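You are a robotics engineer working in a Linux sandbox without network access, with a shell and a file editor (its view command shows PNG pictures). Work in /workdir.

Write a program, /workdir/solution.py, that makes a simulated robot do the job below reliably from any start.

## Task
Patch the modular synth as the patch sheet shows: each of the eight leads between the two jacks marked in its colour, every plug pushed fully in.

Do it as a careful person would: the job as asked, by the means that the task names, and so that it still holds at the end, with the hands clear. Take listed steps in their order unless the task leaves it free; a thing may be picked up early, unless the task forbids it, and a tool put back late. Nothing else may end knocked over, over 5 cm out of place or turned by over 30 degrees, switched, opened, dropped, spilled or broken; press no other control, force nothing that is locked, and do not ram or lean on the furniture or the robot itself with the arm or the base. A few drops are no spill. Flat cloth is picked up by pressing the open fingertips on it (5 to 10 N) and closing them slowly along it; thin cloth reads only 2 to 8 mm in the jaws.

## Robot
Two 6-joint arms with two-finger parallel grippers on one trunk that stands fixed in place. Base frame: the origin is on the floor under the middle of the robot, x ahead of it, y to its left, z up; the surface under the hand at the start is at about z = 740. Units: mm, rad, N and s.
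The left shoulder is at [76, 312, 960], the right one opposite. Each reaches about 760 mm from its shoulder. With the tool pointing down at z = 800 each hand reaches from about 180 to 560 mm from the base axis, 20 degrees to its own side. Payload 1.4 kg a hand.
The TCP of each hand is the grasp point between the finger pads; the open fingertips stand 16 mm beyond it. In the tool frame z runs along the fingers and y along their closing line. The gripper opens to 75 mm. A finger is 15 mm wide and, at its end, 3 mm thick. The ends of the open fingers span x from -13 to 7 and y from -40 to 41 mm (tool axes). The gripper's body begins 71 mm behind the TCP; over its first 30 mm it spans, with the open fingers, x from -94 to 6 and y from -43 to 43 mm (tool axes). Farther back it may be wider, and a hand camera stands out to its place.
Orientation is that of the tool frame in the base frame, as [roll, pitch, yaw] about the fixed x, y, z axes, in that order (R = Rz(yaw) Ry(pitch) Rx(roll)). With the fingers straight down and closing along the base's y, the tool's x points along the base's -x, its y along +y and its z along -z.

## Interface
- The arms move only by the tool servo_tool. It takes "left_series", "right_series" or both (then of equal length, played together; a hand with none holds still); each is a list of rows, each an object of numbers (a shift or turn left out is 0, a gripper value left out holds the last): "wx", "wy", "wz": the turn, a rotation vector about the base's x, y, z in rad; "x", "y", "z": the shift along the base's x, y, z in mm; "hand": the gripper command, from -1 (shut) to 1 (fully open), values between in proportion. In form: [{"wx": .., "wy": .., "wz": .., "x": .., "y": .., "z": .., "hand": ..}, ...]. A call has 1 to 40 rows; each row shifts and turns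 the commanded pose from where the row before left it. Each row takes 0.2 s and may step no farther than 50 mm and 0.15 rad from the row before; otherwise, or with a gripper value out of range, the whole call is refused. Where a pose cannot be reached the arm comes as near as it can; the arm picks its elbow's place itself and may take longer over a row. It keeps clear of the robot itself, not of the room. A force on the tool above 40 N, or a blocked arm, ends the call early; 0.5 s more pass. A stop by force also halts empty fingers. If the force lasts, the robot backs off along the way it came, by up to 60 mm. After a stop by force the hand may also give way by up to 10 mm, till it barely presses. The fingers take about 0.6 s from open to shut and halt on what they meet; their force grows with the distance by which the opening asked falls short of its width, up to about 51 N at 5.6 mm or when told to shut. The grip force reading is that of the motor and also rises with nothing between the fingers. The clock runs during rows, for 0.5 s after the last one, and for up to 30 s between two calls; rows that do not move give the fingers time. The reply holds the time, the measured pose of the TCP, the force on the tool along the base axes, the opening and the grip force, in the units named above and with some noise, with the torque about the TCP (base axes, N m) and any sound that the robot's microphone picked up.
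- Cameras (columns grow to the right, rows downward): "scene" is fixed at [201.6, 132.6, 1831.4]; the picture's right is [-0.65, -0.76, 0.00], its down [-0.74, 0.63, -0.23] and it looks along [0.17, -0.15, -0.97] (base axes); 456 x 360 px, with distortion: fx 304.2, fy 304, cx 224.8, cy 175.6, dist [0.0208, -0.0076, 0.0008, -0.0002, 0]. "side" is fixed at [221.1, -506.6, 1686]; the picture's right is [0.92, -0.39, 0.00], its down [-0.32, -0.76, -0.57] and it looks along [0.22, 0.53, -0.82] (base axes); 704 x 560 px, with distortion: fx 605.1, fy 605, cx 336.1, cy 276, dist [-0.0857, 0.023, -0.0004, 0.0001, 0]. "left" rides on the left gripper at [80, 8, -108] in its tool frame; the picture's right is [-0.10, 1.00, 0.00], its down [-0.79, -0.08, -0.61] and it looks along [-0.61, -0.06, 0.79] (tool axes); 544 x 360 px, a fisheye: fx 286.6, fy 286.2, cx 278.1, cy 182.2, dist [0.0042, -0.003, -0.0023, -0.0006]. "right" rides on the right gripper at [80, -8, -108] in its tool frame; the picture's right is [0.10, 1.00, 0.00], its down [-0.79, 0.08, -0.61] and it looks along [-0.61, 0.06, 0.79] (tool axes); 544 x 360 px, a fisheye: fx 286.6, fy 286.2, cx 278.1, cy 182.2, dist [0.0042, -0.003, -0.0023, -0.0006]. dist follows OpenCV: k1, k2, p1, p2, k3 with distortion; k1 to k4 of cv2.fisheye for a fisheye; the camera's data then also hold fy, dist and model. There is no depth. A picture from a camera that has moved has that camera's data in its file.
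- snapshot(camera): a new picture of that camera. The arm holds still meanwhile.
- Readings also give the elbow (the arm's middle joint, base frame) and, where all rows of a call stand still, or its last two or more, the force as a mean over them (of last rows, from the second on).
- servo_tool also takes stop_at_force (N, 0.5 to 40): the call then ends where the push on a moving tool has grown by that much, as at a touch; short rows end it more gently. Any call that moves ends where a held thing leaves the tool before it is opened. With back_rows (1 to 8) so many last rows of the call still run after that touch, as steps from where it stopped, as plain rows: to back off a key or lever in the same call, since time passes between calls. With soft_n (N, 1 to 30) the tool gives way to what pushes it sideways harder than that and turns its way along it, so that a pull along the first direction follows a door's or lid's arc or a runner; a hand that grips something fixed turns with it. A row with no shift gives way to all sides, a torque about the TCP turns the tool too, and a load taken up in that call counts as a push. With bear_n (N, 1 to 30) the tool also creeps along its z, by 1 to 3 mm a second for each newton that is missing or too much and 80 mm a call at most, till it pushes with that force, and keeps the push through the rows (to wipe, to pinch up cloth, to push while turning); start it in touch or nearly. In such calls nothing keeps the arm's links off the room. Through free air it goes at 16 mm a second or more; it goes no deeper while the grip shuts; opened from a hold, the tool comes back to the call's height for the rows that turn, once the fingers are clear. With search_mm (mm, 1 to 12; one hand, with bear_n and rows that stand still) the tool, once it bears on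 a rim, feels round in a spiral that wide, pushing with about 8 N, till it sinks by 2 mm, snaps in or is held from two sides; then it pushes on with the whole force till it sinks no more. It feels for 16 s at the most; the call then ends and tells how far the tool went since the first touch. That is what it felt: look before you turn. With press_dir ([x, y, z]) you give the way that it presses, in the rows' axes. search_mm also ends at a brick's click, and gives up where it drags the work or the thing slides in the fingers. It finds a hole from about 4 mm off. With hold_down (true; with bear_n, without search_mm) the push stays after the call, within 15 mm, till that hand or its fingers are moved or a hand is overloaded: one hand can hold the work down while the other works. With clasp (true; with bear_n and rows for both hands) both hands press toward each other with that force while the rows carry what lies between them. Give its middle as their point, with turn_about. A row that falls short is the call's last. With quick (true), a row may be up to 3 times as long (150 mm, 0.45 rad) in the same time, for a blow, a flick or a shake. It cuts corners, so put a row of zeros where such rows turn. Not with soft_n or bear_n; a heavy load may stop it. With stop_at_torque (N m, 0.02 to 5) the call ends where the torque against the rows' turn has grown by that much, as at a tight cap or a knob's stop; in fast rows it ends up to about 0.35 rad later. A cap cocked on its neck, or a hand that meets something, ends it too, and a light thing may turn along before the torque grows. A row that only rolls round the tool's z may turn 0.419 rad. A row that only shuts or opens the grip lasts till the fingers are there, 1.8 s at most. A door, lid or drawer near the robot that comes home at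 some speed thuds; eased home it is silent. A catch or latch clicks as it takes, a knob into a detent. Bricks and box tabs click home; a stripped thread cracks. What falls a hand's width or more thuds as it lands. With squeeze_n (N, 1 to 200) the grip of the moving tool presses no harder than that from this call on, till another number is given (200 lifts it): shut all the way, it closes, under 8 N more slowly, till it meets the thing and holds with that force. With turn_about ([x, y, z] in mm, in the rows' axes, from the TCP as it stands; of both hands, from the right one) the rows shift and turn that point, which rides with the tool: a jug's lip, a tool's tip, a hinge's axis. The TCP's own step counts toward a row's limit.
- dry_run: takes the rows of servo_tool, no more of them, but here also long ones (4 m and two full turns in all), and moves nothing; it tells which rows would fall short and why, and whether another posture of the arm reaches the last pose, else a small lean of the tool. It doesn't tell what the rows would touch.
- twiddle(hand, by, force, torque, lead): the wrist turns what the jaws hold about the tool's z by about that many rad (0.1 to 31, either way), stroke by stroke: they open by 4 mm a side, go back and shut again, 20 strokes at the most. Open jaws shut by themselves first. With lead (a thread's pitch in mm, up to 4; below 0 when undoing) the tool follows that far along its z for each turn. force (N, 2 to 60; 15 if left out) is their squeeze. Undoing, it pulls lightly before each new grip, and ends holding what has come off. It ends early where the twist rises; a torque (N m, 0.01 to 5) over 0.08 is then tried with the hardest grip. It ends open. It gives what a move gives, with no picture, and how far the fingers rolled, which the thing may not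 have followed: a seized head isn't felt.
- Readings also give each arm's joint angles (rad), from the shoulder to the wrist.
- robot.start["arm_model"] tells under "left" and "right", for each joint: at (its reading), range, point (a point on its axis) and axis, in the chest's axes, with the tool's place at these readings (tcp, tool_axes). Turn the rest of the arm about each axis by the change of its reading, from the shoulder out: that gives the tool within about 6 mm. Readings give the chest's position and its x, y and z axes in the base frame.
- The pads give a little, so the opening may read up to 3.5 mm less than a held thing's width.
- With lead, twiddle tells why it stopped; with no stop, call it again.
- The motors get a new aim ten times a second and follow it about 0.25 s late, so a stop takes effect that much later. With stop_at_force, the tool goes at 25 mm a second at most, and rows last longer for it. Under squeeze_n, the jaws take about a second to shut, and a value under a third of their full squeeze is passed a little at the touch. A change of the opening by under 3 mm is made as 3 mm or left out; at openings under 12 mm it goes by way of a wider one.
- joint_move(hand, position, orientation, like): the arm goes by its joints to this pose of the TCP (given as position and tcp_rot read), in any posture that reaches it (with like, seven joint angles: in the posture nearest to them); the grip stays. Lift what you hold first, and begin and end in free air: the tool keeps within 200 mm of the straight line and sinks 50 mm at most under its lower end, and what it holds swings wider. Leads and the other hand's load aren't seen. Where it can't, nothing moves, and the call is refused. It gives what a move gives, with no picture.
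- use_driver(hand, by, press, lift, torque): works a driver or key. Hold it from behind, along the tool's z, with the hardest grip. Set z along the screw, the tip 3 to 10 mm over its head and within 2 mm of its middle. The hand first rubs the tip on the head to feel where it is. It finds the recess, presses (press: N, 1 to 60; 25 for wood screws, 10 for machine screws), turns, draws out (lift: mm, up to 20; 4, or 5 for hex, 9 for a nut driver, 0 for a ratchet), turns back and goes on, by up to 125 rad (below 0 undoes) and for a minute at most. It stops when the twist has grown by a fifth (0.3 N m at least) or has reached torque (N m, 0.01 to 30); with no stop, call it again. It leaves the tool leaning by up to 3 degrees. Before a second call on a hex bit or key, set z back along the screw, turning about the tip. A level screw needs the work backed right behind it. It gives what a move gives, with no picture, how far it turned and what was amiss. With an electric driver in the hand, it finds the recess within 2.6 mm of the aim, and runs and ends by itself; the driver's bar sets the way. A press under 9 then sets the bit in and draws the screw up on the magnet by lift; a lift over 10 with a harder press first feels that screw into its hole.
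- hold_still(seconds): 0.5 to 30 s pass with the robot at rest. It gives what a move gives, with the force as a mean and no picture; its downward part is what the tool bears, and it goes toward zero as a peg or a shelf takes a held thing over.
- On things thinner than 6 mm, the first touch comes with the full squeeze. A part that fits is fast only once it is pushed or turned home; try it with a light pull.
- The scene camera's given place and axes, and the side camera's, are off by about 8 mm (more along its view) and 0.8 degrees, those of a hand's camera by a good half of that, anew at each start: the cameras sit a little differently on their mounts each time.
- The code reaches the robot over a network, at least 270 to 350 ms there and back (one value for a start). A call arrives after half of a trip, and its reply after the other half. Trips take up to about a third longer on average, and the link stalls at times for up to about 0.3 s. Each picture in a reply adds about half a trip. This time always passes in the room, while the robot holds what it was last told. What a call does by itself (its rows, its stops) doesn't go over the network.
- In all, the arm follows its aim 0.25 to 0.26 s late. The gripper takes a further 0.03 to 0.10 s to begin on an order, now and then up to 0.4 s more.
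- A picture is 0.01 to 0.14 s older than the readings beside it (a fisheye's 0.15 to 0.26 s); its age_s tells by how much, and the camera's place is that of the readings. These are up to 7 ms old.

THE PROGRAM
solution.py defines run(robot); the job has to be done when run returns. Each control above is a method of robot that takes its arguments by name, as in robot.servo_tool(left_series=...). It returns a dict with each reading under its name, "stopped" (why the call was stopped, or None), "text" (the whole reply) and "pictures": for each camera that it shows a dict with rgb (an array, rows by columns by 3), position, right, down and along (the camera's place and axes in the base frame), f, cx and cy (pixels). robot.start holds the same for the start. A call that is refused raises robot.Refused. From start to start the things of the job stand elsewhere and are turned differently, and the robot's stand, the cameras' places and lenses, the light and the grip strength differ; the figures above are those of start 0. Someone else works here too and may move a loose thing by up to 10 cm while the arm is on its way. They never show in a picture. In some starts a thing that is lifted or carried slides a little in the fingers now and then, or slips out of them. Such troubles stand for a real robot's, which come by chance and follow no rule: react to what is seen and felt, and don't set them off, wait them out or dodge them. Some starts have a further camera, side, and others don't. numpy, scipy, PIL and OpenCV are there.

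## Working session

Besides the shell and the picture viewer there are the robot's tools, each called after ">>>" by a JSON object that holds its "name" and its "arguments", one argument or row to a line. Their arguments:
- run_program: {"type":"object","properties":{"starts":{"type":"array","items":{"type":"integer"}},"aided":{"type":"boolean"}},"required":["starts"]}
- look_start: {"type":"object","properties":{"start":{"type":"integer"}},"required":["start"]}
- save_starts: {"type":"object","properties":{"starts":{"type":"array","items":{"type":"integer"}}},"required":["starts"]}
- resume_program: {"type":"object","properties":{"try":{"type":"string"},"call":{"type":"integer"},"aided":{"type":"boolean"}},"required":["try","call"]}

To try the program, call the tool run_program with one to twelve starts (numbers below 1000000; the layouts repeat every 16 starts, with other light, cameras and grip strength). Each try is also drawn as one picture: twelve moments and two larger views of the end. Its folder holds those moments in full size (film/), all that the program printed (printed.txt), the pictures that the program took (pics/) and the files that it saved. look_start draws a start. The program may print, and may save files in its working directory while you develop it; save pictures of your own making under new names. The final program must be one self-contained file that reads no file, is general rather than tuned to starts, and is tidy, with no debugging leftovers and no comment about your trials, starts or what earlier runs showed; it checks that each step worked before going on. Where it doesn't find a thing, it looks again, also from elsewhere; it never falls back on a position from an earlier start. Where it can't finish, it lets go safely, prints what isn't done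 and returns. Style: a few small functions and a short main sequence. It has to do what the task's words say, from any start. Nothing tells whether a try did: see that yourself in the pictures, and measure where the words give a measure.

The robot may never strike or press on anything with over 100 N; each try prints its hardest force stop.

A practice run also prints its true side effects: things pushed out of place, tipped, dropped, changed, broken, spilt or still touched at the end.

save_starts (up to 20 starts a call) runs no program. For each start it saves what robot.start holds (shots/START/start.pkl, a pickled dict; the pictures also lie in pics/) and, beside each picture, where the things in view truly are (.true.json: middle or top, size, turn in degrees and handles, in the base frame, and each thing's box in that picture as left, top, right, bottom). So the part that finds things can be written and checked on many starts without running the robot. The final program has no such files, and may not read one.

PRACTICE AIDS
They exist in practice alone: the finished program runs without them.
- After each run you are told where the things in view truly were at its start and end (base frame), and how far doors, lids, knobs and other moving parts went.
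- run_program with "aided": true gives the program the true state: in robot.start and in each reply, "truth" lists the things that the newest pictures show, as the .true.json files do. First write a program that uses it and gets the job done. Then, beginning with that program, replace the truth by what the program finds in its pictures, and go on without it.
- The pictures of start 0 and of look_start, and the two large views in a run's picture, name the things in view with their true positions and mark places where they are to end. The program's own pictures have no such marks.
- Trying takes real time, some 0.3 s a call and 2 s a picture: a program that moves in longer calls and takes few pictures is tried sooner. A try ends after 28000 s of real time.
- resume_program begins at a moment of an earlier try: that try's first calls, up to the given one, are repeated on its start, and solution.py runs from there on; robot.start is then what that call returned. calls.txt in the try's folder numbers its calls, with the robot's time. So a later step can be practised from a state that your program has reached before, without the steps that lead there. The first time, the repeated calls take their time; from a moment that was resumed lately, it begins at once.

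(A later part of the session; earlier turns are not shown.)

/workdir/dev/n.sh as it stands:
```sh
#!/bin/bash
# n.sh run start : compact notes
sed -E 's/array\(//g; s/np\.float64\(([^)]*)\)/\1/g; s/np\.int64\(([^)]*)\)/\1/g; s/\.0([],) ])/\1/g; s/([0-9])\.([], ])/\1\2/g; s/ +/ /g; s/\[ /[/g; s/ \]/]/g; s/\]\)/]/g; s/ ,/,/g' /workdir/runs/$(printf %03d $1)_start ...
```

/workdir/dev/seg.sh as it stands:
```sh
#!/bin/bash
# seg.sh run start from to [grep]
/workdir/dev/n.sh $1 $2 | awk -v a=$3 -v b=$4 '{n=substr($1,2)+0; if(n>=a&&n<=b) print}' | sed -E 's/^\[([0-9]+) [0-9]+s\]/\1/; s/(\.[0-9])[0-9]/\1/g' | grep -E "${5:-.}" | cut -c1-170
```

>>> {"name": "run_program", "arguments": {
  "starts": [30,32,33,36,38,41,46,51,55,58],
  "aided": false
}}

```text
start 30: the program ran to its end; ended at 7669 s after 3401 calls; force stops 2, the hardest at 63 N; side effects: none; picture: runs/030_start30/film.png
truly, at the start (base frame, mm): red synth lead middle [556.0, 306.0, 742.0]; red patch plug middle [553.0, 207.0, 745.0], turned -167.0 degrees; red patch plug middle [592.0, 207.0, 745.0], turned 5.0 degrees; orange synth lead middle [701.0, -427.0, 742.0]; orange patch plug middle [662.0, -339.0, 745.0], turned -168.0 degrees; orange patch plug middle [685.0, -323.0, 745.0], turned -163.0 degrees; yellow synth lead middle [370.0, -312.0, 742.0]; yellow patch plug middle [368.0, -210.0, 745.0], turned 179.0 degrees; yellow patch plug middle [408.0, -217.0, 745.0], turned -145.0 degrees; green synth lead middle [484.0, 309.0, 742.0]; green patch plug middle [482.0, 204.0, 745.0], turned -174.0 degrees; green patch plug middle [516.0, 217.0, 745.0], turned -174.0 degrees; blue synth lead middle [646.0, 310.0, 742.0]; blue patch plug middle [649.0, 207.0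, 745.0], turned 0.0 degrees; blue patch plug middle [688.0, 216.0, 745.0], turned -6.0 degrees; purple synth lead middle [510.0, -418.0, 742.0]
truly, at the end (base frame, mm): red synth lead middle [474.0, 52.0, 821.0]; red patch plug middle [477.0, 21.0, 803.0], turned 136.0 degrees; red patch plug middle [435.0, 35.0, 803.0], turned 29.0 degrees; orange synth lead middle [437.0, -14.0, 821.0]; orange patch plug middle [506.0, -56.0, 803.0], turned 16.0 degrees; orange patch plug middle [425.0, 61.0, 803.0], turned -164.0 degrees; yellow synth lead middle [473.0, -26.0, 815.0]; yellow patch plug middle [496.0, -30.0, 803.0], turned 40.0 degrees; yellow patch plug middle [445.0, 9.0, 803.0], turned 160.0 degrees; green synth lead middle [524.0, -18.0, 823.0]; green patch plug middle [454.0, -17.0, 806.0], turned -49.0 degrees; green patch plug middle [515.0, -82.0, 803.0], turned 154.0 degrees; blue synth lead middle [512.0, -90.0, 826.0]; blue patch plug middle [535.0, -133.0, 803.0], turned 169.0 degrees; blue patch plug middle [474.0, -68.0, 803.0], turned 53.0 degrees; purple synth lead middle [541.0, -139.0, 824.0]
EXC

start 32: the program ran to its end; ended at 4804 s after 2906 calls; force stops 5, the hardest at 51 N; side effects: none; picture: runs/030_start32/film.png
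truly, at the start (base frame, mm): red synth lead middle [517.0, 327.0, 742.0]; red patch plug middle [497.0, 227.0, 745.0], turned -174.0 degrees; red patch plug middle [537.0, 226.0, 745.0], turned -9.0 degrees; orange synth lead middle [568.0, -351.0, 743.0]; orange patch plug middle [593.0, -254.0, 745.0], turned 154.0 degrees; orange patch plug middle [628.0, -268.0, 745.0], turned 154.0 degrees; yellow synth lead middle [360.0, -310.0, 743.0]; yellow patch plug middle [340.0, -208.0, 745.0], turned -125.0 degrees; yellow patch plug middle [378.0, -211.0, 745.0], turned -178.0 degrees; green synth lead middle [374.0, 250.0, 744.0]; green patch plug middle [379.0, 148.0, 745.0], turned -155.0 degrees; green patch plug middle [417.0, 160.0, 745.0], turned 19.0 degrees; blue synth lead middle [582.0, 378.0, 742.0]; blue patch plug middle [587.0, 276.0, 745.0], turned 2.0 degrees; blue patch plug middle [626.0, 286.0, 745.0], turned -5.0 degrees; purple synth lead middle [349.0, -211.0, 742.0]
truly, at the end (base frame, mm): red synth lead middle [592.0, 106.0, 808.0]; red patch plug middle [521.0, 125.0, 803.0], turned 81.0 degrees; red patch plug middle [551.0, 93.0, 803.0], turned 175.0 degrees; orange synth lead middle [488.0, 60.0, 804.0]; orange patch plug middle [540.0, 11.0, 803.0], turned 8.0 degrees; orange patch plug middle [440.0, 103.0, 747.0], turned 136.0 degrees; yellow synth lead middle [587.0, 51.0, 810.0]; yellow patch plug middle [544.0, 38.0, 803.0], turned 4.0 degrees; yellow patch plug middle [517.0, 97.0, 803.0], turned -41.0 degrees; green synth lead middle [547.0, -5.0, 824.0]; green patch plug middle [514.0, 70.0, 803.0], turned -66.0 degrees; green patch plug middle [536.0, -16.0, 803.0], turned 176.0 degrees; blue synth lead middle [559.0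, -18.0, 824.0]; blue patch plug middle [529.0, -71.0, 803.0], turned 106.0 degrees; blue patch plug middle [507.0, 16.0, 803.0], turned -30.0 degrees; purple synth lead middle [528.0, -81.0, 815.0]
Not patched: orange

start 33: the program ran to its end; ended at 2666 s after 1726 calls; force stops 1, the hardest at 40 N; side effects: none; picture: runs/030_start33/film.png
truly, at the start (base frame, mm): red synth lead middle [487.0, 323.0, 742.0]; red patch plug middle [499.0, 222.0, 745.0], turned -156.0 degrees; red patch plug middle [537.0, 234.0, 745.0], turned 9.0 degrees; orange synth lead middle [574.0, -416.0, 742.0]; orange patch plug middle [586.0, -314.0, 745.0], turned 171.0 degrees; orange patch plug middle [624.0, -326.0, 745.0], turned -153.0 degrees; yellow synth lead middle [315.0, -401.0, 742.0]; yellow patch plug middle [339.0, -302.0, 745.0], turned 161.0 degrees; yellow patch plug middle [376.0, -319.0, 745.0], turned -131.0 degrees; green synth lead middle [412.0, 207.0, 742.0]; green patch plug middle [378.0, 108.0, 745.0], turned 5.0 degrees; green patch plug middle [417.0, 113.0, 745.0], turned -167.0 degrees; blue synth lead middle [644.0, 313.0, 742.0]; blue patch plug middle [586.0, 228.0, 745.0], turned -36.0 degrees; blue patch plug middle [622.0, 213.0, 745.0], turned -43.0 degrees; purple synth lead middle [424.0, -318.0, 742.0]
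truly, at the end (base frame, mm): red synth lead middle [553.0, 75.0, 818.0]; red patch plug middle [535.0, 35.0, 803.0], turned 132.0 degrees; red patch plug middle [504.0, 66.0, 803.0], turned -67.0 degrees; orange synth lead middle [521.0, -4.0, 821.0]; orange patch plug middle [525.0, -47.0, 803.0], turned 10.0 degrees; orange patch plug middle [508.0, 94.0, 803.0], turned 129.0 degrees; yellow synth lead middle [567.0, 14.0, 823.0]; yellow patch plug middle [501.0, 39.0, 803.0], turned -11.0 degrees; yellow patch plug middle [528.0, -19.0, 803.0], turned 47.0 degrees; green synth lead middle [517.0, -53.0, 825.0]; green patch plug middle [522.0, -74.0, 803.0], turned 147.0 degrees; green patch plug middle [498.0, 12.0, 803.0], turned -82.0 degrees; blue synth lead middle [520.0, -75.0, 830.0]; blue patch plug middle [516.0, -129.0, 803.0], turned 146.0 degrees; blue patch plug middle [491.0, -43.0, 803.0], turned 39.0 degrees; purple synth lead middle [536.0, -133.0, 832.0]
All leads are patched.

start 36: the program ran to its end; ended at 1936 s after 1296 calls; force stops 0; side effects: none; picture: runs/030_start36/film.png
truly, at the start (base frame, mm): red synth lead middle [507.0, 469.0, 742.0]; red patch plug middle [508.0, 366.0, 745.0], turned -161.0 degrees; red patch plug middle [547.0, 375.0, 745.0], turned 3.0 degrees; orange synth lead middle [612.0, -246.0, 742.0]; orange patch plug middle [626.0, -144.0, 745.0], turned 170.0 degrees; orange patch plug middle [664.0, -157.0, 745.0], turned -154.0 degrees; yellow synth lead middle [317.0, -260.0, 742.0]; yellow patch plug middle [326.0, -158.0, 745.0], turned 173.0 degrees; yellow patch plug middle [364.0, -169.0, 745.0], turned -108.0 degrees; green synth lead middle [462.0, 310.0,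 742.0]; green patch plug middle [391.0, 238.0, 745.0], turned -56.0 degrees; green patch plug middle [424.0, 215.0, 745.0], turned 155.0 degrees; blue synth lead middle [629.0, 480.0, 742.0]; blue patch plug middle [610.0, 379.0, 745.0], turned -11.0 degrees; blue patch plug middle [650.0, 380.0, 745.0], turned -18.0 degrees; purple synth lead middle [424.0, -117.0, 742.0]
truly, at the end (base frame, mm): red synth lead middle [596.0, 233.0, 824.0]; red patch plug middle [564.0, 204.0, 803.0], turned 154.0 degrees; red patch plug middle [532.0, 234.0, 803.0], turned 3.0 degrees; orange synth lead middle [535.0, 168.0, 823.0]; orange patch plug middle [534.0, 261.0, 803.0], turned -50.0 degrees; orange patch plug middle [558.0, 122.0, 803.0], turned 26.0 degrees; yellow synth lead middle [569.0, 191.0, 830.0]; yellow patch plug middle [560.0, 149.0, 803.0], turned 41.0 degrees; yellow patch plug middle [530.0, 206.0, 803.0], turned -17.0 degrees; green synth lead middle [586.0, 143.0, 865.0]; green patch plug middle [556.0, 94.0, 803.0], turned 176.0 degrees; green patch plug middle [528.0, 179.0, 803.0], turned 163.0 degrees; blue synth lead middle [557.0, 80.0, 829.0]; blue patch plug middle [552.0, 40.0, 803.0], turned 178.0 degrees; blue patch plug middle [524.0, 124.0, 803.0], turned -12.0 degrees; purple synth lead middle [568.0, 30.0, 831.0]
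All leads are patched.

start 38: the program ran to its end; ended at 2636 s after 1666 calls; force stops 0; side effects: none; picture: runs/030_start38/film.png
truly, at the start (base frame, mm): red synth lead middle [586.0, 291.0, 742.0]; red patch plug middle [561.0, 192.0, 745.0], turned -176.0 degrees; red patch plug middle [601.0, 190.0, 745.0], turned -12.0 degrees; orange synth lead middle [595.0, -390.0, 742.0]; orange patch plug middle [640.0, -299.0, 745.0], turned -75.0 degrees; orange patch plug middle [671.0, -322.0, 745.0], turned 146.0 degrees; yellow synth lead middle [435.0, -263.0, 742.0]; yellow patch plug middle [398.0, -168.0, 745.0], turned -160.0 degrees; yellow patch plug middle [438.0, -161.0, 745.0], turned -131.0 degrees; green synth lead middle [523.0, 274.0, 742.0]; green patch plug middle [482.0, 181.0, 745.0], turned -35.0 degrees; green patch plug middle [521.0, 172.0, 745.0], turned -180.0 degrees; blue synth lead middle [664.0, 214.0, 742.0]; blue patch plug middle [646.0, 113.0, 745.0], turned -12.0 degrees; blue patch plug middle [686.0, 114.0, 745.0], turned -19.0 degrees; purple synth lead middle [452.0, -379.0, 743.0]
truly, at the end (base frame, mm): red synth lead middle [543.0, 16.0, 819.0]; red patch plug middle [533.0, 47.0, 803.0], turned 149.0 degrees; red patch plug middle [499.0, 75.0, 803.0], turned 161.0 degrees; orange synth lead middle [565.0, 49.0, 857.0]; orange patch plug middle [532.0, -36.0, 803.0], turned 38.0 degrees; orange patch plug middle [500.0, 102.0, 803.0], turned 13.0 degrees; yellow synth lead middle [538.0, -9.0, 822.0]; yellow patch plug middle [533.0, -8.0, 803.0], turned 29.0 degrees; yellow patch plug middle [499.0, 47.0, 803.0], turned 79.0 degrees; green synth lead middle [477.0, -27.0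, 817.0]; green patch plug middle [532.0, -63.0, 803.0], turned 130.0 degrees; green patch plug middle [499.0, 20.0, 803.0], turned 37.0 degrees; blue synth lead middle [569.0, -72.0, 822.0]; blue patch plug middle [498.0, -36.0, 803.0], turned -179.0 degrees; blue patch plug middle [531.0, -118.0, 803.0], turned 176.0 degrees; purple synth lead middle [572.0, -107.0, 823.0]
All leads are patched.

start 41: the program ran to its end; ended at 2089 s after 1438 calls; force stops 0; side effects: none; picture: runs/030_start41/film.png
truly, at the start (base frame, mm): red synth lead middle [516.0, 362.0, 742.0]; red patch plug middle [511.0, 260.0, 745.0], turned -165.0 degrees; red patch plug middle [551.0, 266.0, 745.0], turned -1.0 degrees; orange synth lead middle [622.0, -337.0, 742.0]; orange patch plug middle [613.0, -235.0, 745.0], turned 178.0 degrees; orange patch plug middle [652.0, -239.0, 745.0], turned -180.0 degrees; yellow synth lead middle [400.0, -232.0, 742.0]; yellow patch plug middle [374.0, -133.0, 745.0], turned -166.0 degrees; yellow patch plug middle [414.0, -131.0, 745.0], turned -151.0 degrees; green synth lead middle [425.0, 263.0, 742.0]; green patch plug middle [393.0, 164.0, 745.0], turned 0.0 degrees; green patch plug middle [433.0, 164.0, 745.0], turned -170.0 degrees; blue synth lead middle [623.0, 334.0, 742.0]; blue patch plug middle [626.0, 231.0, 745.0], turned 0.0 degrees; blue patch plug middle [665.0, 240.0, 745.0], turned -7.0 degrees; purple synth lead middle [397.0, -299.0, 743.0]
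truly, at the end (base frame, mm): red synth lead middle [574.0, 118.0, 823.0]; red patch plug middle [504.0, 126.0, 803.0], turned 162.0 degrees; red patch plug middle [536.0, 96.0, 803.0], turned 150.0 degrees; orange synth lead middle [524.0, 58.0, 823.0]; orange patch plug middle [532.0, 14.0, 803.0], turned 13.0 degrees; orange patch plug middle [506.0, 153.0, 803.0], turned 145.0 degrees; yellow synth lead middle [530.0, 32.0, 815.0]; yellow patch plug middle [503.0, 98.0, 803.0], turned -12.0 degrees; yellow patch plug middle [533.0, 41.0, 803.0], turned 27.0 degrees; green synth lead middle [569.0, 20.0, 823.0]; green patch plug middle [501.0, 71.0, 803.0], turned -179.0 degrees; green patch plug middle [530.0, -14.0, 803.0], turned 140.0 degrees; blue synth lead middle [561.0, -23.0, 819.0]; blue patch plug middle [527.0, -68.0, 803.0], turned 131.0 degrees; blue patch plug middle [498.0, 16.0, 803.0], turned -49.0 degrees; purple synth lead middle [565.0, -52.0, 825.0]
All leads are patched.

start 46: the program ran to its end; ended at 2195 s after 1461 calls; force stops 0; side effects: none; picture: runs/030_start46/film.png
truly, at the start (base frame, mm): red synth lead middle [556.0, 306.0, 742.0]; red patch plug middle [553.0, 207.0, 745.0], turned -167.0 degrees; red patch plug middle [592.0, 207.0, 745.0], turned 5.0 degrees; orange synth lead middle [701.0, -427.0, 742.0]; orange patch plug middle [662.0, -339.0, 745.0], turned -168.0 degrees; orange patch plug middle [685.0, -323.0, 745.0], turned -163.0 degrees; yellow synth lead middle [370.0, -312.0, 742.0]; yellow patch plug middle [368.0, -210.0, 745.0], turned 179.0 degrees; yellow patch plug middle [408.0, -217.0, 745.0], turned -145.0 degrees; green synth lead middle [484.0, 309.0,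 742.0]; green patch plug middle [482.0, 204.0, 745.0], turned -174.0 degrees; green patch plug middle [516.0, 217.0, 745.0], turned -174.0 degrees; blue synth lead middle [646.0, 310.0, 742.0]; blue patch plug middle [649.0, 207.0, 745.0], turned 0.0 degrees; blue patch plug middle [688.0, 216.0, 745.0], turned -6.0 degrees; purple synth lead middle [510.0, -418.0, 742.0]
truly, at the end (base frame, mm): red synth lead middle [546.0, 45.0, 829.0]; red patch plug middle [474.0, 60.0, 803.0], turned 49.0 degrees; red patch plug middle [513.0, 40.0, 803.0], turned 143.0 degrees; orange synth lead middle [525.0, 26.0, 832.0]; orange patch plug middle [529.0, -41.0, 803.0], turned 27.0 degrees; orange patch plug middle [468.0, 87.0, 803.0], turned -68.0 degrees; yellow synth lead middle [556.0, 15.0, 825.0]; yellow patch plug middle [479.0, 33.0, 803.0], turned -1.0 degrees; yellow patch plug middle [523.0, -14.0, 803.0], turned 45.0 degrees; green synth lead middle [535.0, -61.0, 825.0]; green patch plug middle [534.0, -68.0, 803.0], turned 145.0 degrees; green patch plug middle [485.0, 6.0, 803.0], turned -75.0 degrees; blue synth lead middle [520.0, -60.0, 824.0]; blue patch plug middle [545.0, -122.0, 803.0], turned 165.0 degrees; blue patch plug middle [496.0, -48.0, 803.0], turned 39.0 degrees; purple synth lead middle [576.0, -97.0, 842.0]
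All leads are patched.

start 51: the program ran to its end; ended at 2730 s after 1757 calls; force stops 0; side effects: none; picture: runs/030_start51/film.png
truly, at the start (base frame, mm): red synth lead middle [546.0, 420.0, 743.0]; red patch plug middle [515.0, 321.0, 745.0], turned 173.0 degrees; red patch plug middle [556.0, 320.0, 745.0], turned -49.0 degrees; orange synth lead middle [602.0, -328.0, 742.0]; orange patch plug middle [587.0, -228.0, 745.0], turned 177.0 degrees; orange patch plug middle [626.0, -228.0, 745.0], turned 177.0 degrees; yellow synth lead middle [391.0, -196.0, 742.0]; yellow patch plug middle [388.0, -93.0, 745.0], turned 179.0 degrees; yellow patch plug middle [427.0, -100.0, 745.0], turned -145.0 degrees; green synth lead middle [371.0, 277.0, 742.0]; green patch plug middle [334.0, 182.0, 745.0], turned -21.0 degrees; green patch plug middle [373.0, 174.0, 745.0], turned 178.0 degrees; blue synth lead middle [595.0, 388.0, 744.0]; blue patch plug middle [585.0, 287.0, 745.0], turned -175.0 degrees; blue patch plug middle [625.0, 289.0, 745.0], turned -174.0 degrees; purple synth lead middle [324.0, -172.0, 742.0]
truly, at the end (base frame, mm): red synth lead middle [544.0, 166.0, 820.0]; red patch plug middle [533.0, 137.0, 803.0], turned 140.0 degrees; red patch plug middle [500.0, 166.0, 803.0], turned -13.0 degrees; orange synth lead middle [523.0, 96.0, 821.0]; orange patch plug middle [528.0, 54.0, 803.0], turned 18.0 degrees; orange patch plug middle [502.0, 193.0, 803.0], turned 149.0 degrees; yellow synth lead middle [519.0, 81.0, 813.0]; yellow patch plug middle [530.0, 82.0, 803.0], turned 53.0 degrees; yellow patch plug middle [499.0, 139.0, 803.0], turned 105.0 degrees; green synth lead middle [551.0, 72.0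, 871.0]; green patch plug middle [527.0, 27.0, 803.0], turned 175.0 degrees; green patch plug middle [497.0, 111.0, 803.0], turned -145.0 degrees; blue synth lead middle [533.0, -18.0, 820.0]; blue patch plug middle [523.0, -28.0, 803.0], turned 144.0 degrees; blue patch plug middle [494.0, 57.0, 803.0], turned 138.0 degrees; purple synth lead middle [528.0, -41.0, 825.0]
All leads are patched.

start 55: the program ran to its end; ended at 2354 s after 1482 calls; force stops 0; side effects: none; picture: runs/030_start55/film.png
truly, at the start (base frame, mm): red synth lead middle [547.0, 304.0, 743.0]; red patch plug middle [513.0, 209.0, 745.0], turned 174.0 degrees; red patch plug middle [552.0, 202.0, 745.0], turned -178.0 degrees; orange synth lead middle [584.0, -372.0, 742.0]; orange patch plug middle [583.0, -269.0, 745.0], turned 172.0 degrees; orange patch plug middle [622.0, -277.0, 745.0], turned -167.0 degrees; yellow synth lead middle [358.0, -386.0, 742.0]; yellow patch plug middle [332.0, -287.0, 745.0], turned -168.0 degrees; yellow patch plug middle [372.0, -285.0, 745.0], turned -132.0 degrees; green synth lead middle [492.0, 374.0, 742.0]; green patch plug middle [489.0, 271.0, 745.0], turned -9.0 degrees; green patch plug middle [528.0, 278.0, 745.0], turned -176.0 degrees; blue synth lead middle [722.0, 343.0, 742.0]; blue patch plug middle [675.0, 251.0, 745.0], turned -28.0 degrees; blue patch plug middle [714.0, 240.0, 745.0], turned -35.0 degrees; purple synth lead middle [417.0, -381.0, 742.0]
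truly, at the end (base frame, mm): red synth lead middle [538.0, 63.0, 829.0]; red patch plug middle [508.0, 79.0, 803.0], turned 144.0 degrees; red patch plug middle [474.0, 106.0, 803.0], turned 148.0 degrees; orange synth lead middle [503.0, 47.0, 825.0]; orange patch plug middle [508.0, -4.0, 803.0], turned 26.0 degrees; orange patch plug middle [474.0, 134.0, 803.0], turned -119.0 degrees; yellow synth lead middle [544.0, 75.0, 830.0]; yellow patch plug middle [508.0, 24.0, 803.0], turned 29.0 degrees; yellow patch plug middle [474.0, 79.0, 803.0], turned 22.0 degrees; green synth lead middle [507.0, -19.0, 829.0]; green patch plug middle [507.0, -31.0, 803.0], turned 136.0 degrees; green patch plug middle [474.0, 52.0, 803.0], turned -74.0 degrees; blue synth lead middle [487.0, -19.0, 822.0]; blue patch plug middle [507.0, -86.0, 803.0], turned -164.0 degrees; blue patch plug middle [474.0, -4.0, 803.0], turned 19.0 degrees; purple synth lead middle [545.0, -72.0, 843.0]
All leads are patched.

start 58: the program ran to its end; ended at 2435 s after 1535 calls; force stops 0; side effects: none; picture: runs/030_start58/film.png
truly, at the start (base frame, mm): red synth lead middle [592.0, 318.0, 742.0]; red patch plug middle [561.0, 220.0, 745.0], turned -179.0 degrees; red patch plug middle [601.0, 216.0, 745.0], turned -15.0 degrees; orange synth lead middle [724.0, -224.0, 742.0]; orange patch plug middle [687.0, -128.0, 745.0], turned -161.0 degrees; orange patch plug middle [727.0, -121.0, 745.0], turned -125.0 degrees; yellow synth lead middle [386.0, -216.0, 742.0]; yellow patch plug middle [385.0, -113.0, 745.0], turned 178.0 degrees; yellow patch plug middle [425.0, -121.0, 745.0], turned -146.0 degrees; green synth lead middle [511.0, 377.0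, 742.0]; green patch plug middle [476.0, 281.0, 745.0], turned -31.0 degrees; green patch plug middle [516.0, 275.0, 745.0], turned -176.0 degrees; blue synth lead middle [746.0, 285.0, 742.0]; blue patch plug middle [674.0, 212.0, 745.0], turned -46.0 degrees; blue patch plug middle [707.0, 190.0, 745.0], turned -53.0 degrees; purple synth lead middle [486.0, -344.0, 742.0]
truly, at the end (base frame, mm): red synth lead middle [544.0, 58.0, 824.0]; red patch plug middle [523.0, 83.0, 803.0], turned 154.0 degrees; red patch plug middle [489.0, 111.0, 803.0], turned 158.0 degrees; orange synth lead middle [557.0, 74.0, 831.0]; orange patch plug middle [522.0, 1.0, 803.0], turned 24.0 degrees; orange patch plug middle [489.0, 138.0, 803.0], turned 40.0 degrees; yellow synth lead middle [527.0, 14.0, 820.0]; yellow patch plug middle [489.0, 83.0, 803.0], turned -11.0 degrees; yellow patch plug middle [522.0, 28.0, 803.0], turned 27.0 degrees; green synth lead middle [557.0, 7.0, 842.0]; green patch plug middle [488.0, 56.0, 803.0], turned 70.0 degrees; green patch plug middle [522.0, -27.0, 803.0], turned 146.0 degrees; blue synth lead middle [514.0, -66.0, 824.0]; blue patch plug middle [521.0, -82.0, 803.0], turned 141.0 degrees; blue patch plug middle [488.0, 1.0, 803.0], turned 4.0 degrees; purple synth lead middle [562.0, -75.0, 817.0]
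All leads are patched.
```

```bash
cd /workdir; dev/seg.sh 30 32 0 4000 "SETBACK|take|DONE|relocate|found or|wall|check|lay|opening|STOP|heard (pop|.*thud)" | grep -v "calib" | sed -E 's/SETBACK next_step/SB/; s/ \[\] (None|orange)$/ \1/' | cut -c1-140 | sed -n '1,150p'
```

```text
36 take red left (1, 2) [24 133]
48 opening 8.6 tip [16.9 0 29.3] slant 53.9 cost 0.9 way [0 -0 -1] short 2.1 16 twist 0.1
98 DONE red (1, 2) True
103 take red left (0, 1) [-51 48]
114 opening 8.6 tip [22.5 0 22.8] slant 60.3 cost 1.8 way [0.6 -0.1 -0.7] short -2.6 28 twist -0.0
164 DONE red (0, 1) True
167 take yellow right (1, 4) [-114 -272]
178 opening 8.6 tip [16.7 0 29.1] slant 53.9 cost 1.0 way [0 0 -1] short 4.6 16 twist -0.0
270 DONE yellow (1, 4) True
276 take yellow left (0, 2) [-65 -6]
287 opening 8.6 tip [23.9 0 23.2] slant 60.5 cost 1.7 way [0.6 -0 -0.8] short -3.0 28 twist 0.3
341 DONE yellow (0, 2) True
344 found orange [([603, -246, 744], 66, 0, 0.8), ([639, -260, 744], 65, 0, 0.8)] None
344 take orange right (1, 5) [142 -257]
355 opening 8.6 tip [16.8 0 29.0] slant 54.2 cost 1.4 way [0 0 -1] short 1.5 16 twist 0.2
439 DONE orange (1, 5) True
445 found orange [([519, 61, 798], 123, -4, 0.8)] None
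445 relocate orange left
460 opening 8.2 tip [23.1 0 -3.3] slant 126.3 cost 3.6 way [-0.0 0.0 -1] short -1.1 22 twist 0.9
461 lay [428.5 133.3 744.5] 67.8 0 7.3
475 found orange [([438, 131, 744], 113, 0, 0.7)] None
475 take orange left (0, 0) [-66 100]
486 opening 8.6 tip [14.5 0 27.2] slant 54.4 cost 4.9 way [0 0 -1] short 3.9 34 twist -35.9
545 SB ['orange'] the plug does not stand in its jack
557 found orange [([491, 45, 784], -34, 43, 0.6)] None
557 take orange left (0, 0) [-3 19]
561 STOP stopped in row 4 (left hand): the force on the tool passed its limit at 51 N (the readings are from after the stop); the commanded 
561 SB ['orange'] a move was stopped
566 check synth 221 [-0.2 -1.3 2.0]
577 found orange [([630, 64, 770], 36, 19, 0.5)] None
589 found orange [([578, 152, 816], 97, 42, 0.6)] None
589 take orange left (0, 0) [71 135]
601 opening 0 tip [20.4 0 27.2] slant 48.8 cost 0.2 way [0.6 -0.4 -0.6] short -3.2 28 twist 1.5
601 SB ['orange'] the plug was missed
608 found orange [([595, 132, 818], 68, 41, 0.6)] None
608 take orange left (0, 0) [91 118]
620 opening 0 tip [18.6 0 26.7] slant 48.7 cost 0.2 way [0.3 -0.7 -0.6] short -2.4 28 twist -0.2
620 SB ['orange'] the plug was missed
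625 check synth 217 [0.1 -0.5 2.5]
629 found orange [([594, 121, 810], 80, 13, 0.7)] None
629 relocate orange left
638 opening 0 tip [23.4 0 17.9] slant 94.4 cost 1.8 way [0.5 -0.2 -0.8] short 8.0 22 twist -2.5
638 SB ['orange'] the plug was missed
645 found orange [([595, 121, 807], 91, 11, 0.7)] None
645 relocate orange left
652 STOP stopped in row 7 (left hand): the force on the tool passed its limit at 41 N (the readings are from after the stop); the commanded 
652 SB ['orange'] a move was stopped
657 check synth 216 [-0.3 -2.0 3.3]
661 found orange [([592, 121, 810], 81, 19, 0.7)] None
661 take orange left (0, 0) [89 107]
670 opening 0 tip [-3.7 0 42.3] slant 51.1 cost 3.9 way [0.5 -0.3 -0.7] short 25.0 16 twist -2.6
670 SB ['orange'] the plug was missed
677 found orange [([591, 115, 805], 67, 32, 0.7)] None
677 take orange left (0, 0) [88 101]
686 opening 0 tip [-2.2 0 40.8] slant 51.1 cost 2.9 way [0.4 -0.6 -0.6] short 22.9 28 twist -0.4
686 SB ['orange'] the plug was missed
691 check synth 211 [-0.1 -1.3 1.6]
697 found orange [([590, 116, 808], 73, 30, 0.7)] None
697 take orange left (0, 0) [87 102]
706 opening 0 tip [-1.3 0 41.6] slant 47.9 cost 2.7 way [0.2 -0.5 -0.8] short 21.8 28 twist -2.0
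706 SB ['orange'] the plug was missed
713 found orange [([589, 113, 807], 69, 32, 0.7)] None
713 take orange left (0, 0) [86 99]
722 opening 0 tip [-1.0 0 42.5] slant 47.9 cost 2.2 way [0.3 -0.6 -0.7] short 22.2 28 twist -1.0
722 SB ['orange'] the plug was missed
727 check synth 219 [-0.0 -1.4 2.5]
735 found orange [([589, 114, 807], 65, 43, 0.7)] None
735 take orange left (0, 0) [86 101]
744 opening 0 tip [0.1 0 40.7] slant 47.6 cost 2.5 way [0.4 -0.7 -0.4] short 20.0 28 twist -2.0
744 SB ['orange'] the plug was missed
751 found orange [([592, 112, 804], 87, 17, 0.7)] None
751 SB ['orange'] no plug can be reached
753 check synth 214 [-0.8 -0.9 0.6]
755 take green left (1, 6) [-88 161]
769 opening 8.6 tip [17.4 0 26.6] slant 58.7 cost 1.4 way [0 -0 -1] short 2.5 16 twist 0.5
852 DONE green (1, 6) False
857 take green left (0, 3) [-48 61]
869 opening 7.4 tip [20.8 0 25.5] slant 60.2 cost 6.5 way [0.3 -0.4 -0.8] short 0.0 37 twist -30.9
944 DONE green (0, 3) True
946 take blue left (1, 8) [66 353]
958 opening 8.6 tip [16.9 0 29.0] slant 54.3 cost 1.0 way [0 -0 -1] short 2.8 16 twist -0.0
1004 DONE blue (1, 8) True
1009 take blue right (0, 5) [-64 -79]
1021 opening 8.6 tip [14.5 0 26.1] slant 56.7 cost 5.9 way [-0 0 -1] short 4.8 34 twist 36.3
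1110 SB ['blue'] the hole was not found
1111 lay [395.6 -147.9 744.5] -81.2 -0 5.1
1125 take blue right (0, 5) [-51 -73]
1137 opening 9 tip [16.4 0 28.7] slant 54.2 cost 0.9 way [0 -0 -1] short 6.4 16 twist -14.2
1197 DONE blue (0, 5) True
1199 take purple right (1, 9) [-138 -39]
1211 opening 8.6 tip [16.6 0 29.2] slant 53.7 cost 1.0 way [0 0 -1] short 2 16 twist -0.0
1265 DONE purple (1, 9) True
1271 take purple right (0, 7) [-61 59]
1282 opening 8.6 tip [23.3 0 20.6] slant 60.5 cost 2.8 way [0.5 -0.0 -0.8] short -4.8 28 twist -0.1
1344 DONE purple (0, 7) True
1346 take black right (0, 8) [99 -219]
1360 opening 8.6 tip [14.8 0 27.3] slant 54.6 cost 5.4 way [0 0 -1] short 4.8 34 twist -35.3
1406 SB ['black'] the hole was not found
1407 lay [361.2 -129.3 744.5] 110.0 11.4 2.8
1424 take black right (0, 8) [-120 -83]
1437 opening 8.6 tip [17.5 0 27.1] slant 58.0 cost 1.0 way [0 0 -1] short 1.5 16 twist -0.2
1569 SB ['black'] the plug does not stand in its jack
1575 check synth 203 [-0.0 -0.0 1.2]
1578 take black left (0, 8) [-116 -5]
1591 opening 8.6 tip [15.7 0 28.2] slant 54.2 cost 3.2 way [-0 0 -1] short 3.0 26 twist 19.5
1673 STOP stopped in row 3 (left hand): the force on the tool passed its limit at 42 N (the readings are from after the stop); the commanded
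1673 SETBACK nudge [] a move was stopped
1676 DONE black (0, 8) True
1699 relocate black right
1710 opening 8.2 tip [24.1 0 -1.2] slant 122.3 cost 6.3 way [-0.0 -0.2 -0.9] short 3.7 22 twist 4.5
1711 lay [396.1 -147.6 744.5] -81.1 0 5.7
1725 relocate black right
1737 opening 8.6 tip [22.0 0 14.7] slant 90.0 cost 0.1 way [-0 0 -1] short -0.3 22 twist 2.3
1738 lay [376.2 -145.3 744.5] -81.1 -0 4.4
1755 take black right (1, 10) [-89 -97]
1767 opening 8.2 tip [21.1 0 22.0] slant 80.6 cost 4.2 way [0.2 -0.1 -0.9] short 0.3 26 twist 14.2
1769 SB ['black'] the plug cannot be brought to the jack as it is held
1770 lay [376.2 -145.3 744.5] -81.1 0 4.3
1785 take black right (1, 10) [-90 -91]
1795 opening 8.6 tip [21.9 0 21.7] slant 77.8 cost 4.1 way [0.0 -0.0 -1] short -0.6 26 twist 17.7
1797 SB ['black'] the plug cannot be brought to the jack as it is held
1798 lay [376.2 -145.3 744.5] -81.1 -0 3.8
1810 check synth 209 [1.5 0.1 2.8]
1817 take black left (1, 10) [-92 -92]
1829 opening 8.6 tip [20.0 0 23.4] slant 72.1 cost 3.3 way [0.1 -0.0 -0.9] short 0.6 26 twist 17.3
1831 SB ['black'] the plug cannot be brought to the jack as it is held
1832 lay [399.5 53.2 744.5] 67.7 0 9.3
1850 take black right (1, 10) [-118 94]
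1863 opening 8.6 tip [15.3 0 27.8] slant 54.4 cost 3.3 way [0 0 -1] short 2.4 26 twist -20.2
1944 DONE black (1, 10) True
1947 take pink left (0, 6) [-121 247]
1958 opening 8.6 tip [17.0 0 28.9] slant 54.6 cost 1.0 way [-0 0 -1] short 2.4 16 twist 0.0
2025 DONE pink (0, 6) True
2030 take pink right (1, 11) [-36 9]
2041 opening 8.6 tip [23.8 0 22.6] slant 60.7 cost 2.6 way [0.7 -0.1 -0.6] short -3.3 28 twist 0.6
2130 DONE pink (1, 11) False
2135 found orange [([591, 113, 805], 65, 33, 0.7)] None
2135 take orange left (0, 0) [88 99]
2144 opening 0 tip [-4.1 0 42.1] slant 47.3 cost 2.3 way [0.4 -0.6 -0.6] short 23.9 28 twist -0.4
2144 SB ['orange'] the plug was missed
2158 found orange [([588, 90, 810], 51, 41, 0.5)] None
2170 found orange [([483, 10, 791], 168, 25, 0.5)] None
2180 found orange [([486, 48, 784], -135, 37, 0.5)] None
2180 relocate orange left
2192 opening 1.6 tip [19.1 0 14.4] slant 75.1 cost 2.5 way [0.8 -0.4 -0.3] short -2.6 22 twist 1.9
2192 SB ['orange'] the plug was missed
2197 check synth 196 [0.8 1.1 0.8]
2208 found orange [([589, 112, 806], 88, 17, 0.6)] None
2208 relocate orange left
2216 STOP stopped in row 5 (left hand): the force on the tool passed its limit at 46 N (the readings are from after the stop); the commanded
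```

```bash
cd /workdir; ls; ls runs | tail -20; wc -l src/*.py
```

```text
dev
pics
runs
shots
solution.py
src
src_ctx10
src_ctx4
src_ctx5
src_ctx6
src_ctx7
src_ctx8
src_ctx9
start0
v
027_start29
028_start24
029_start28
029_start30
029_start31
029_start34
029_start35
029_start37
029_start39
029_start42
030_start30
030_start32
030_start33
030_start36
030_start38
030_start41
030_start46
030_start51
030_start55
030_start58
  121 src/a_geom.py
  100 src/b_view.py
  177 src/c_panel.py
  172 src/d_plugs.py
  308 src/e_arm.py
  209 src/f_survey.py
  311 src/g_take.py
  245 src/h_plug_in.py
  116 src/y_main.py
 1759 total
```

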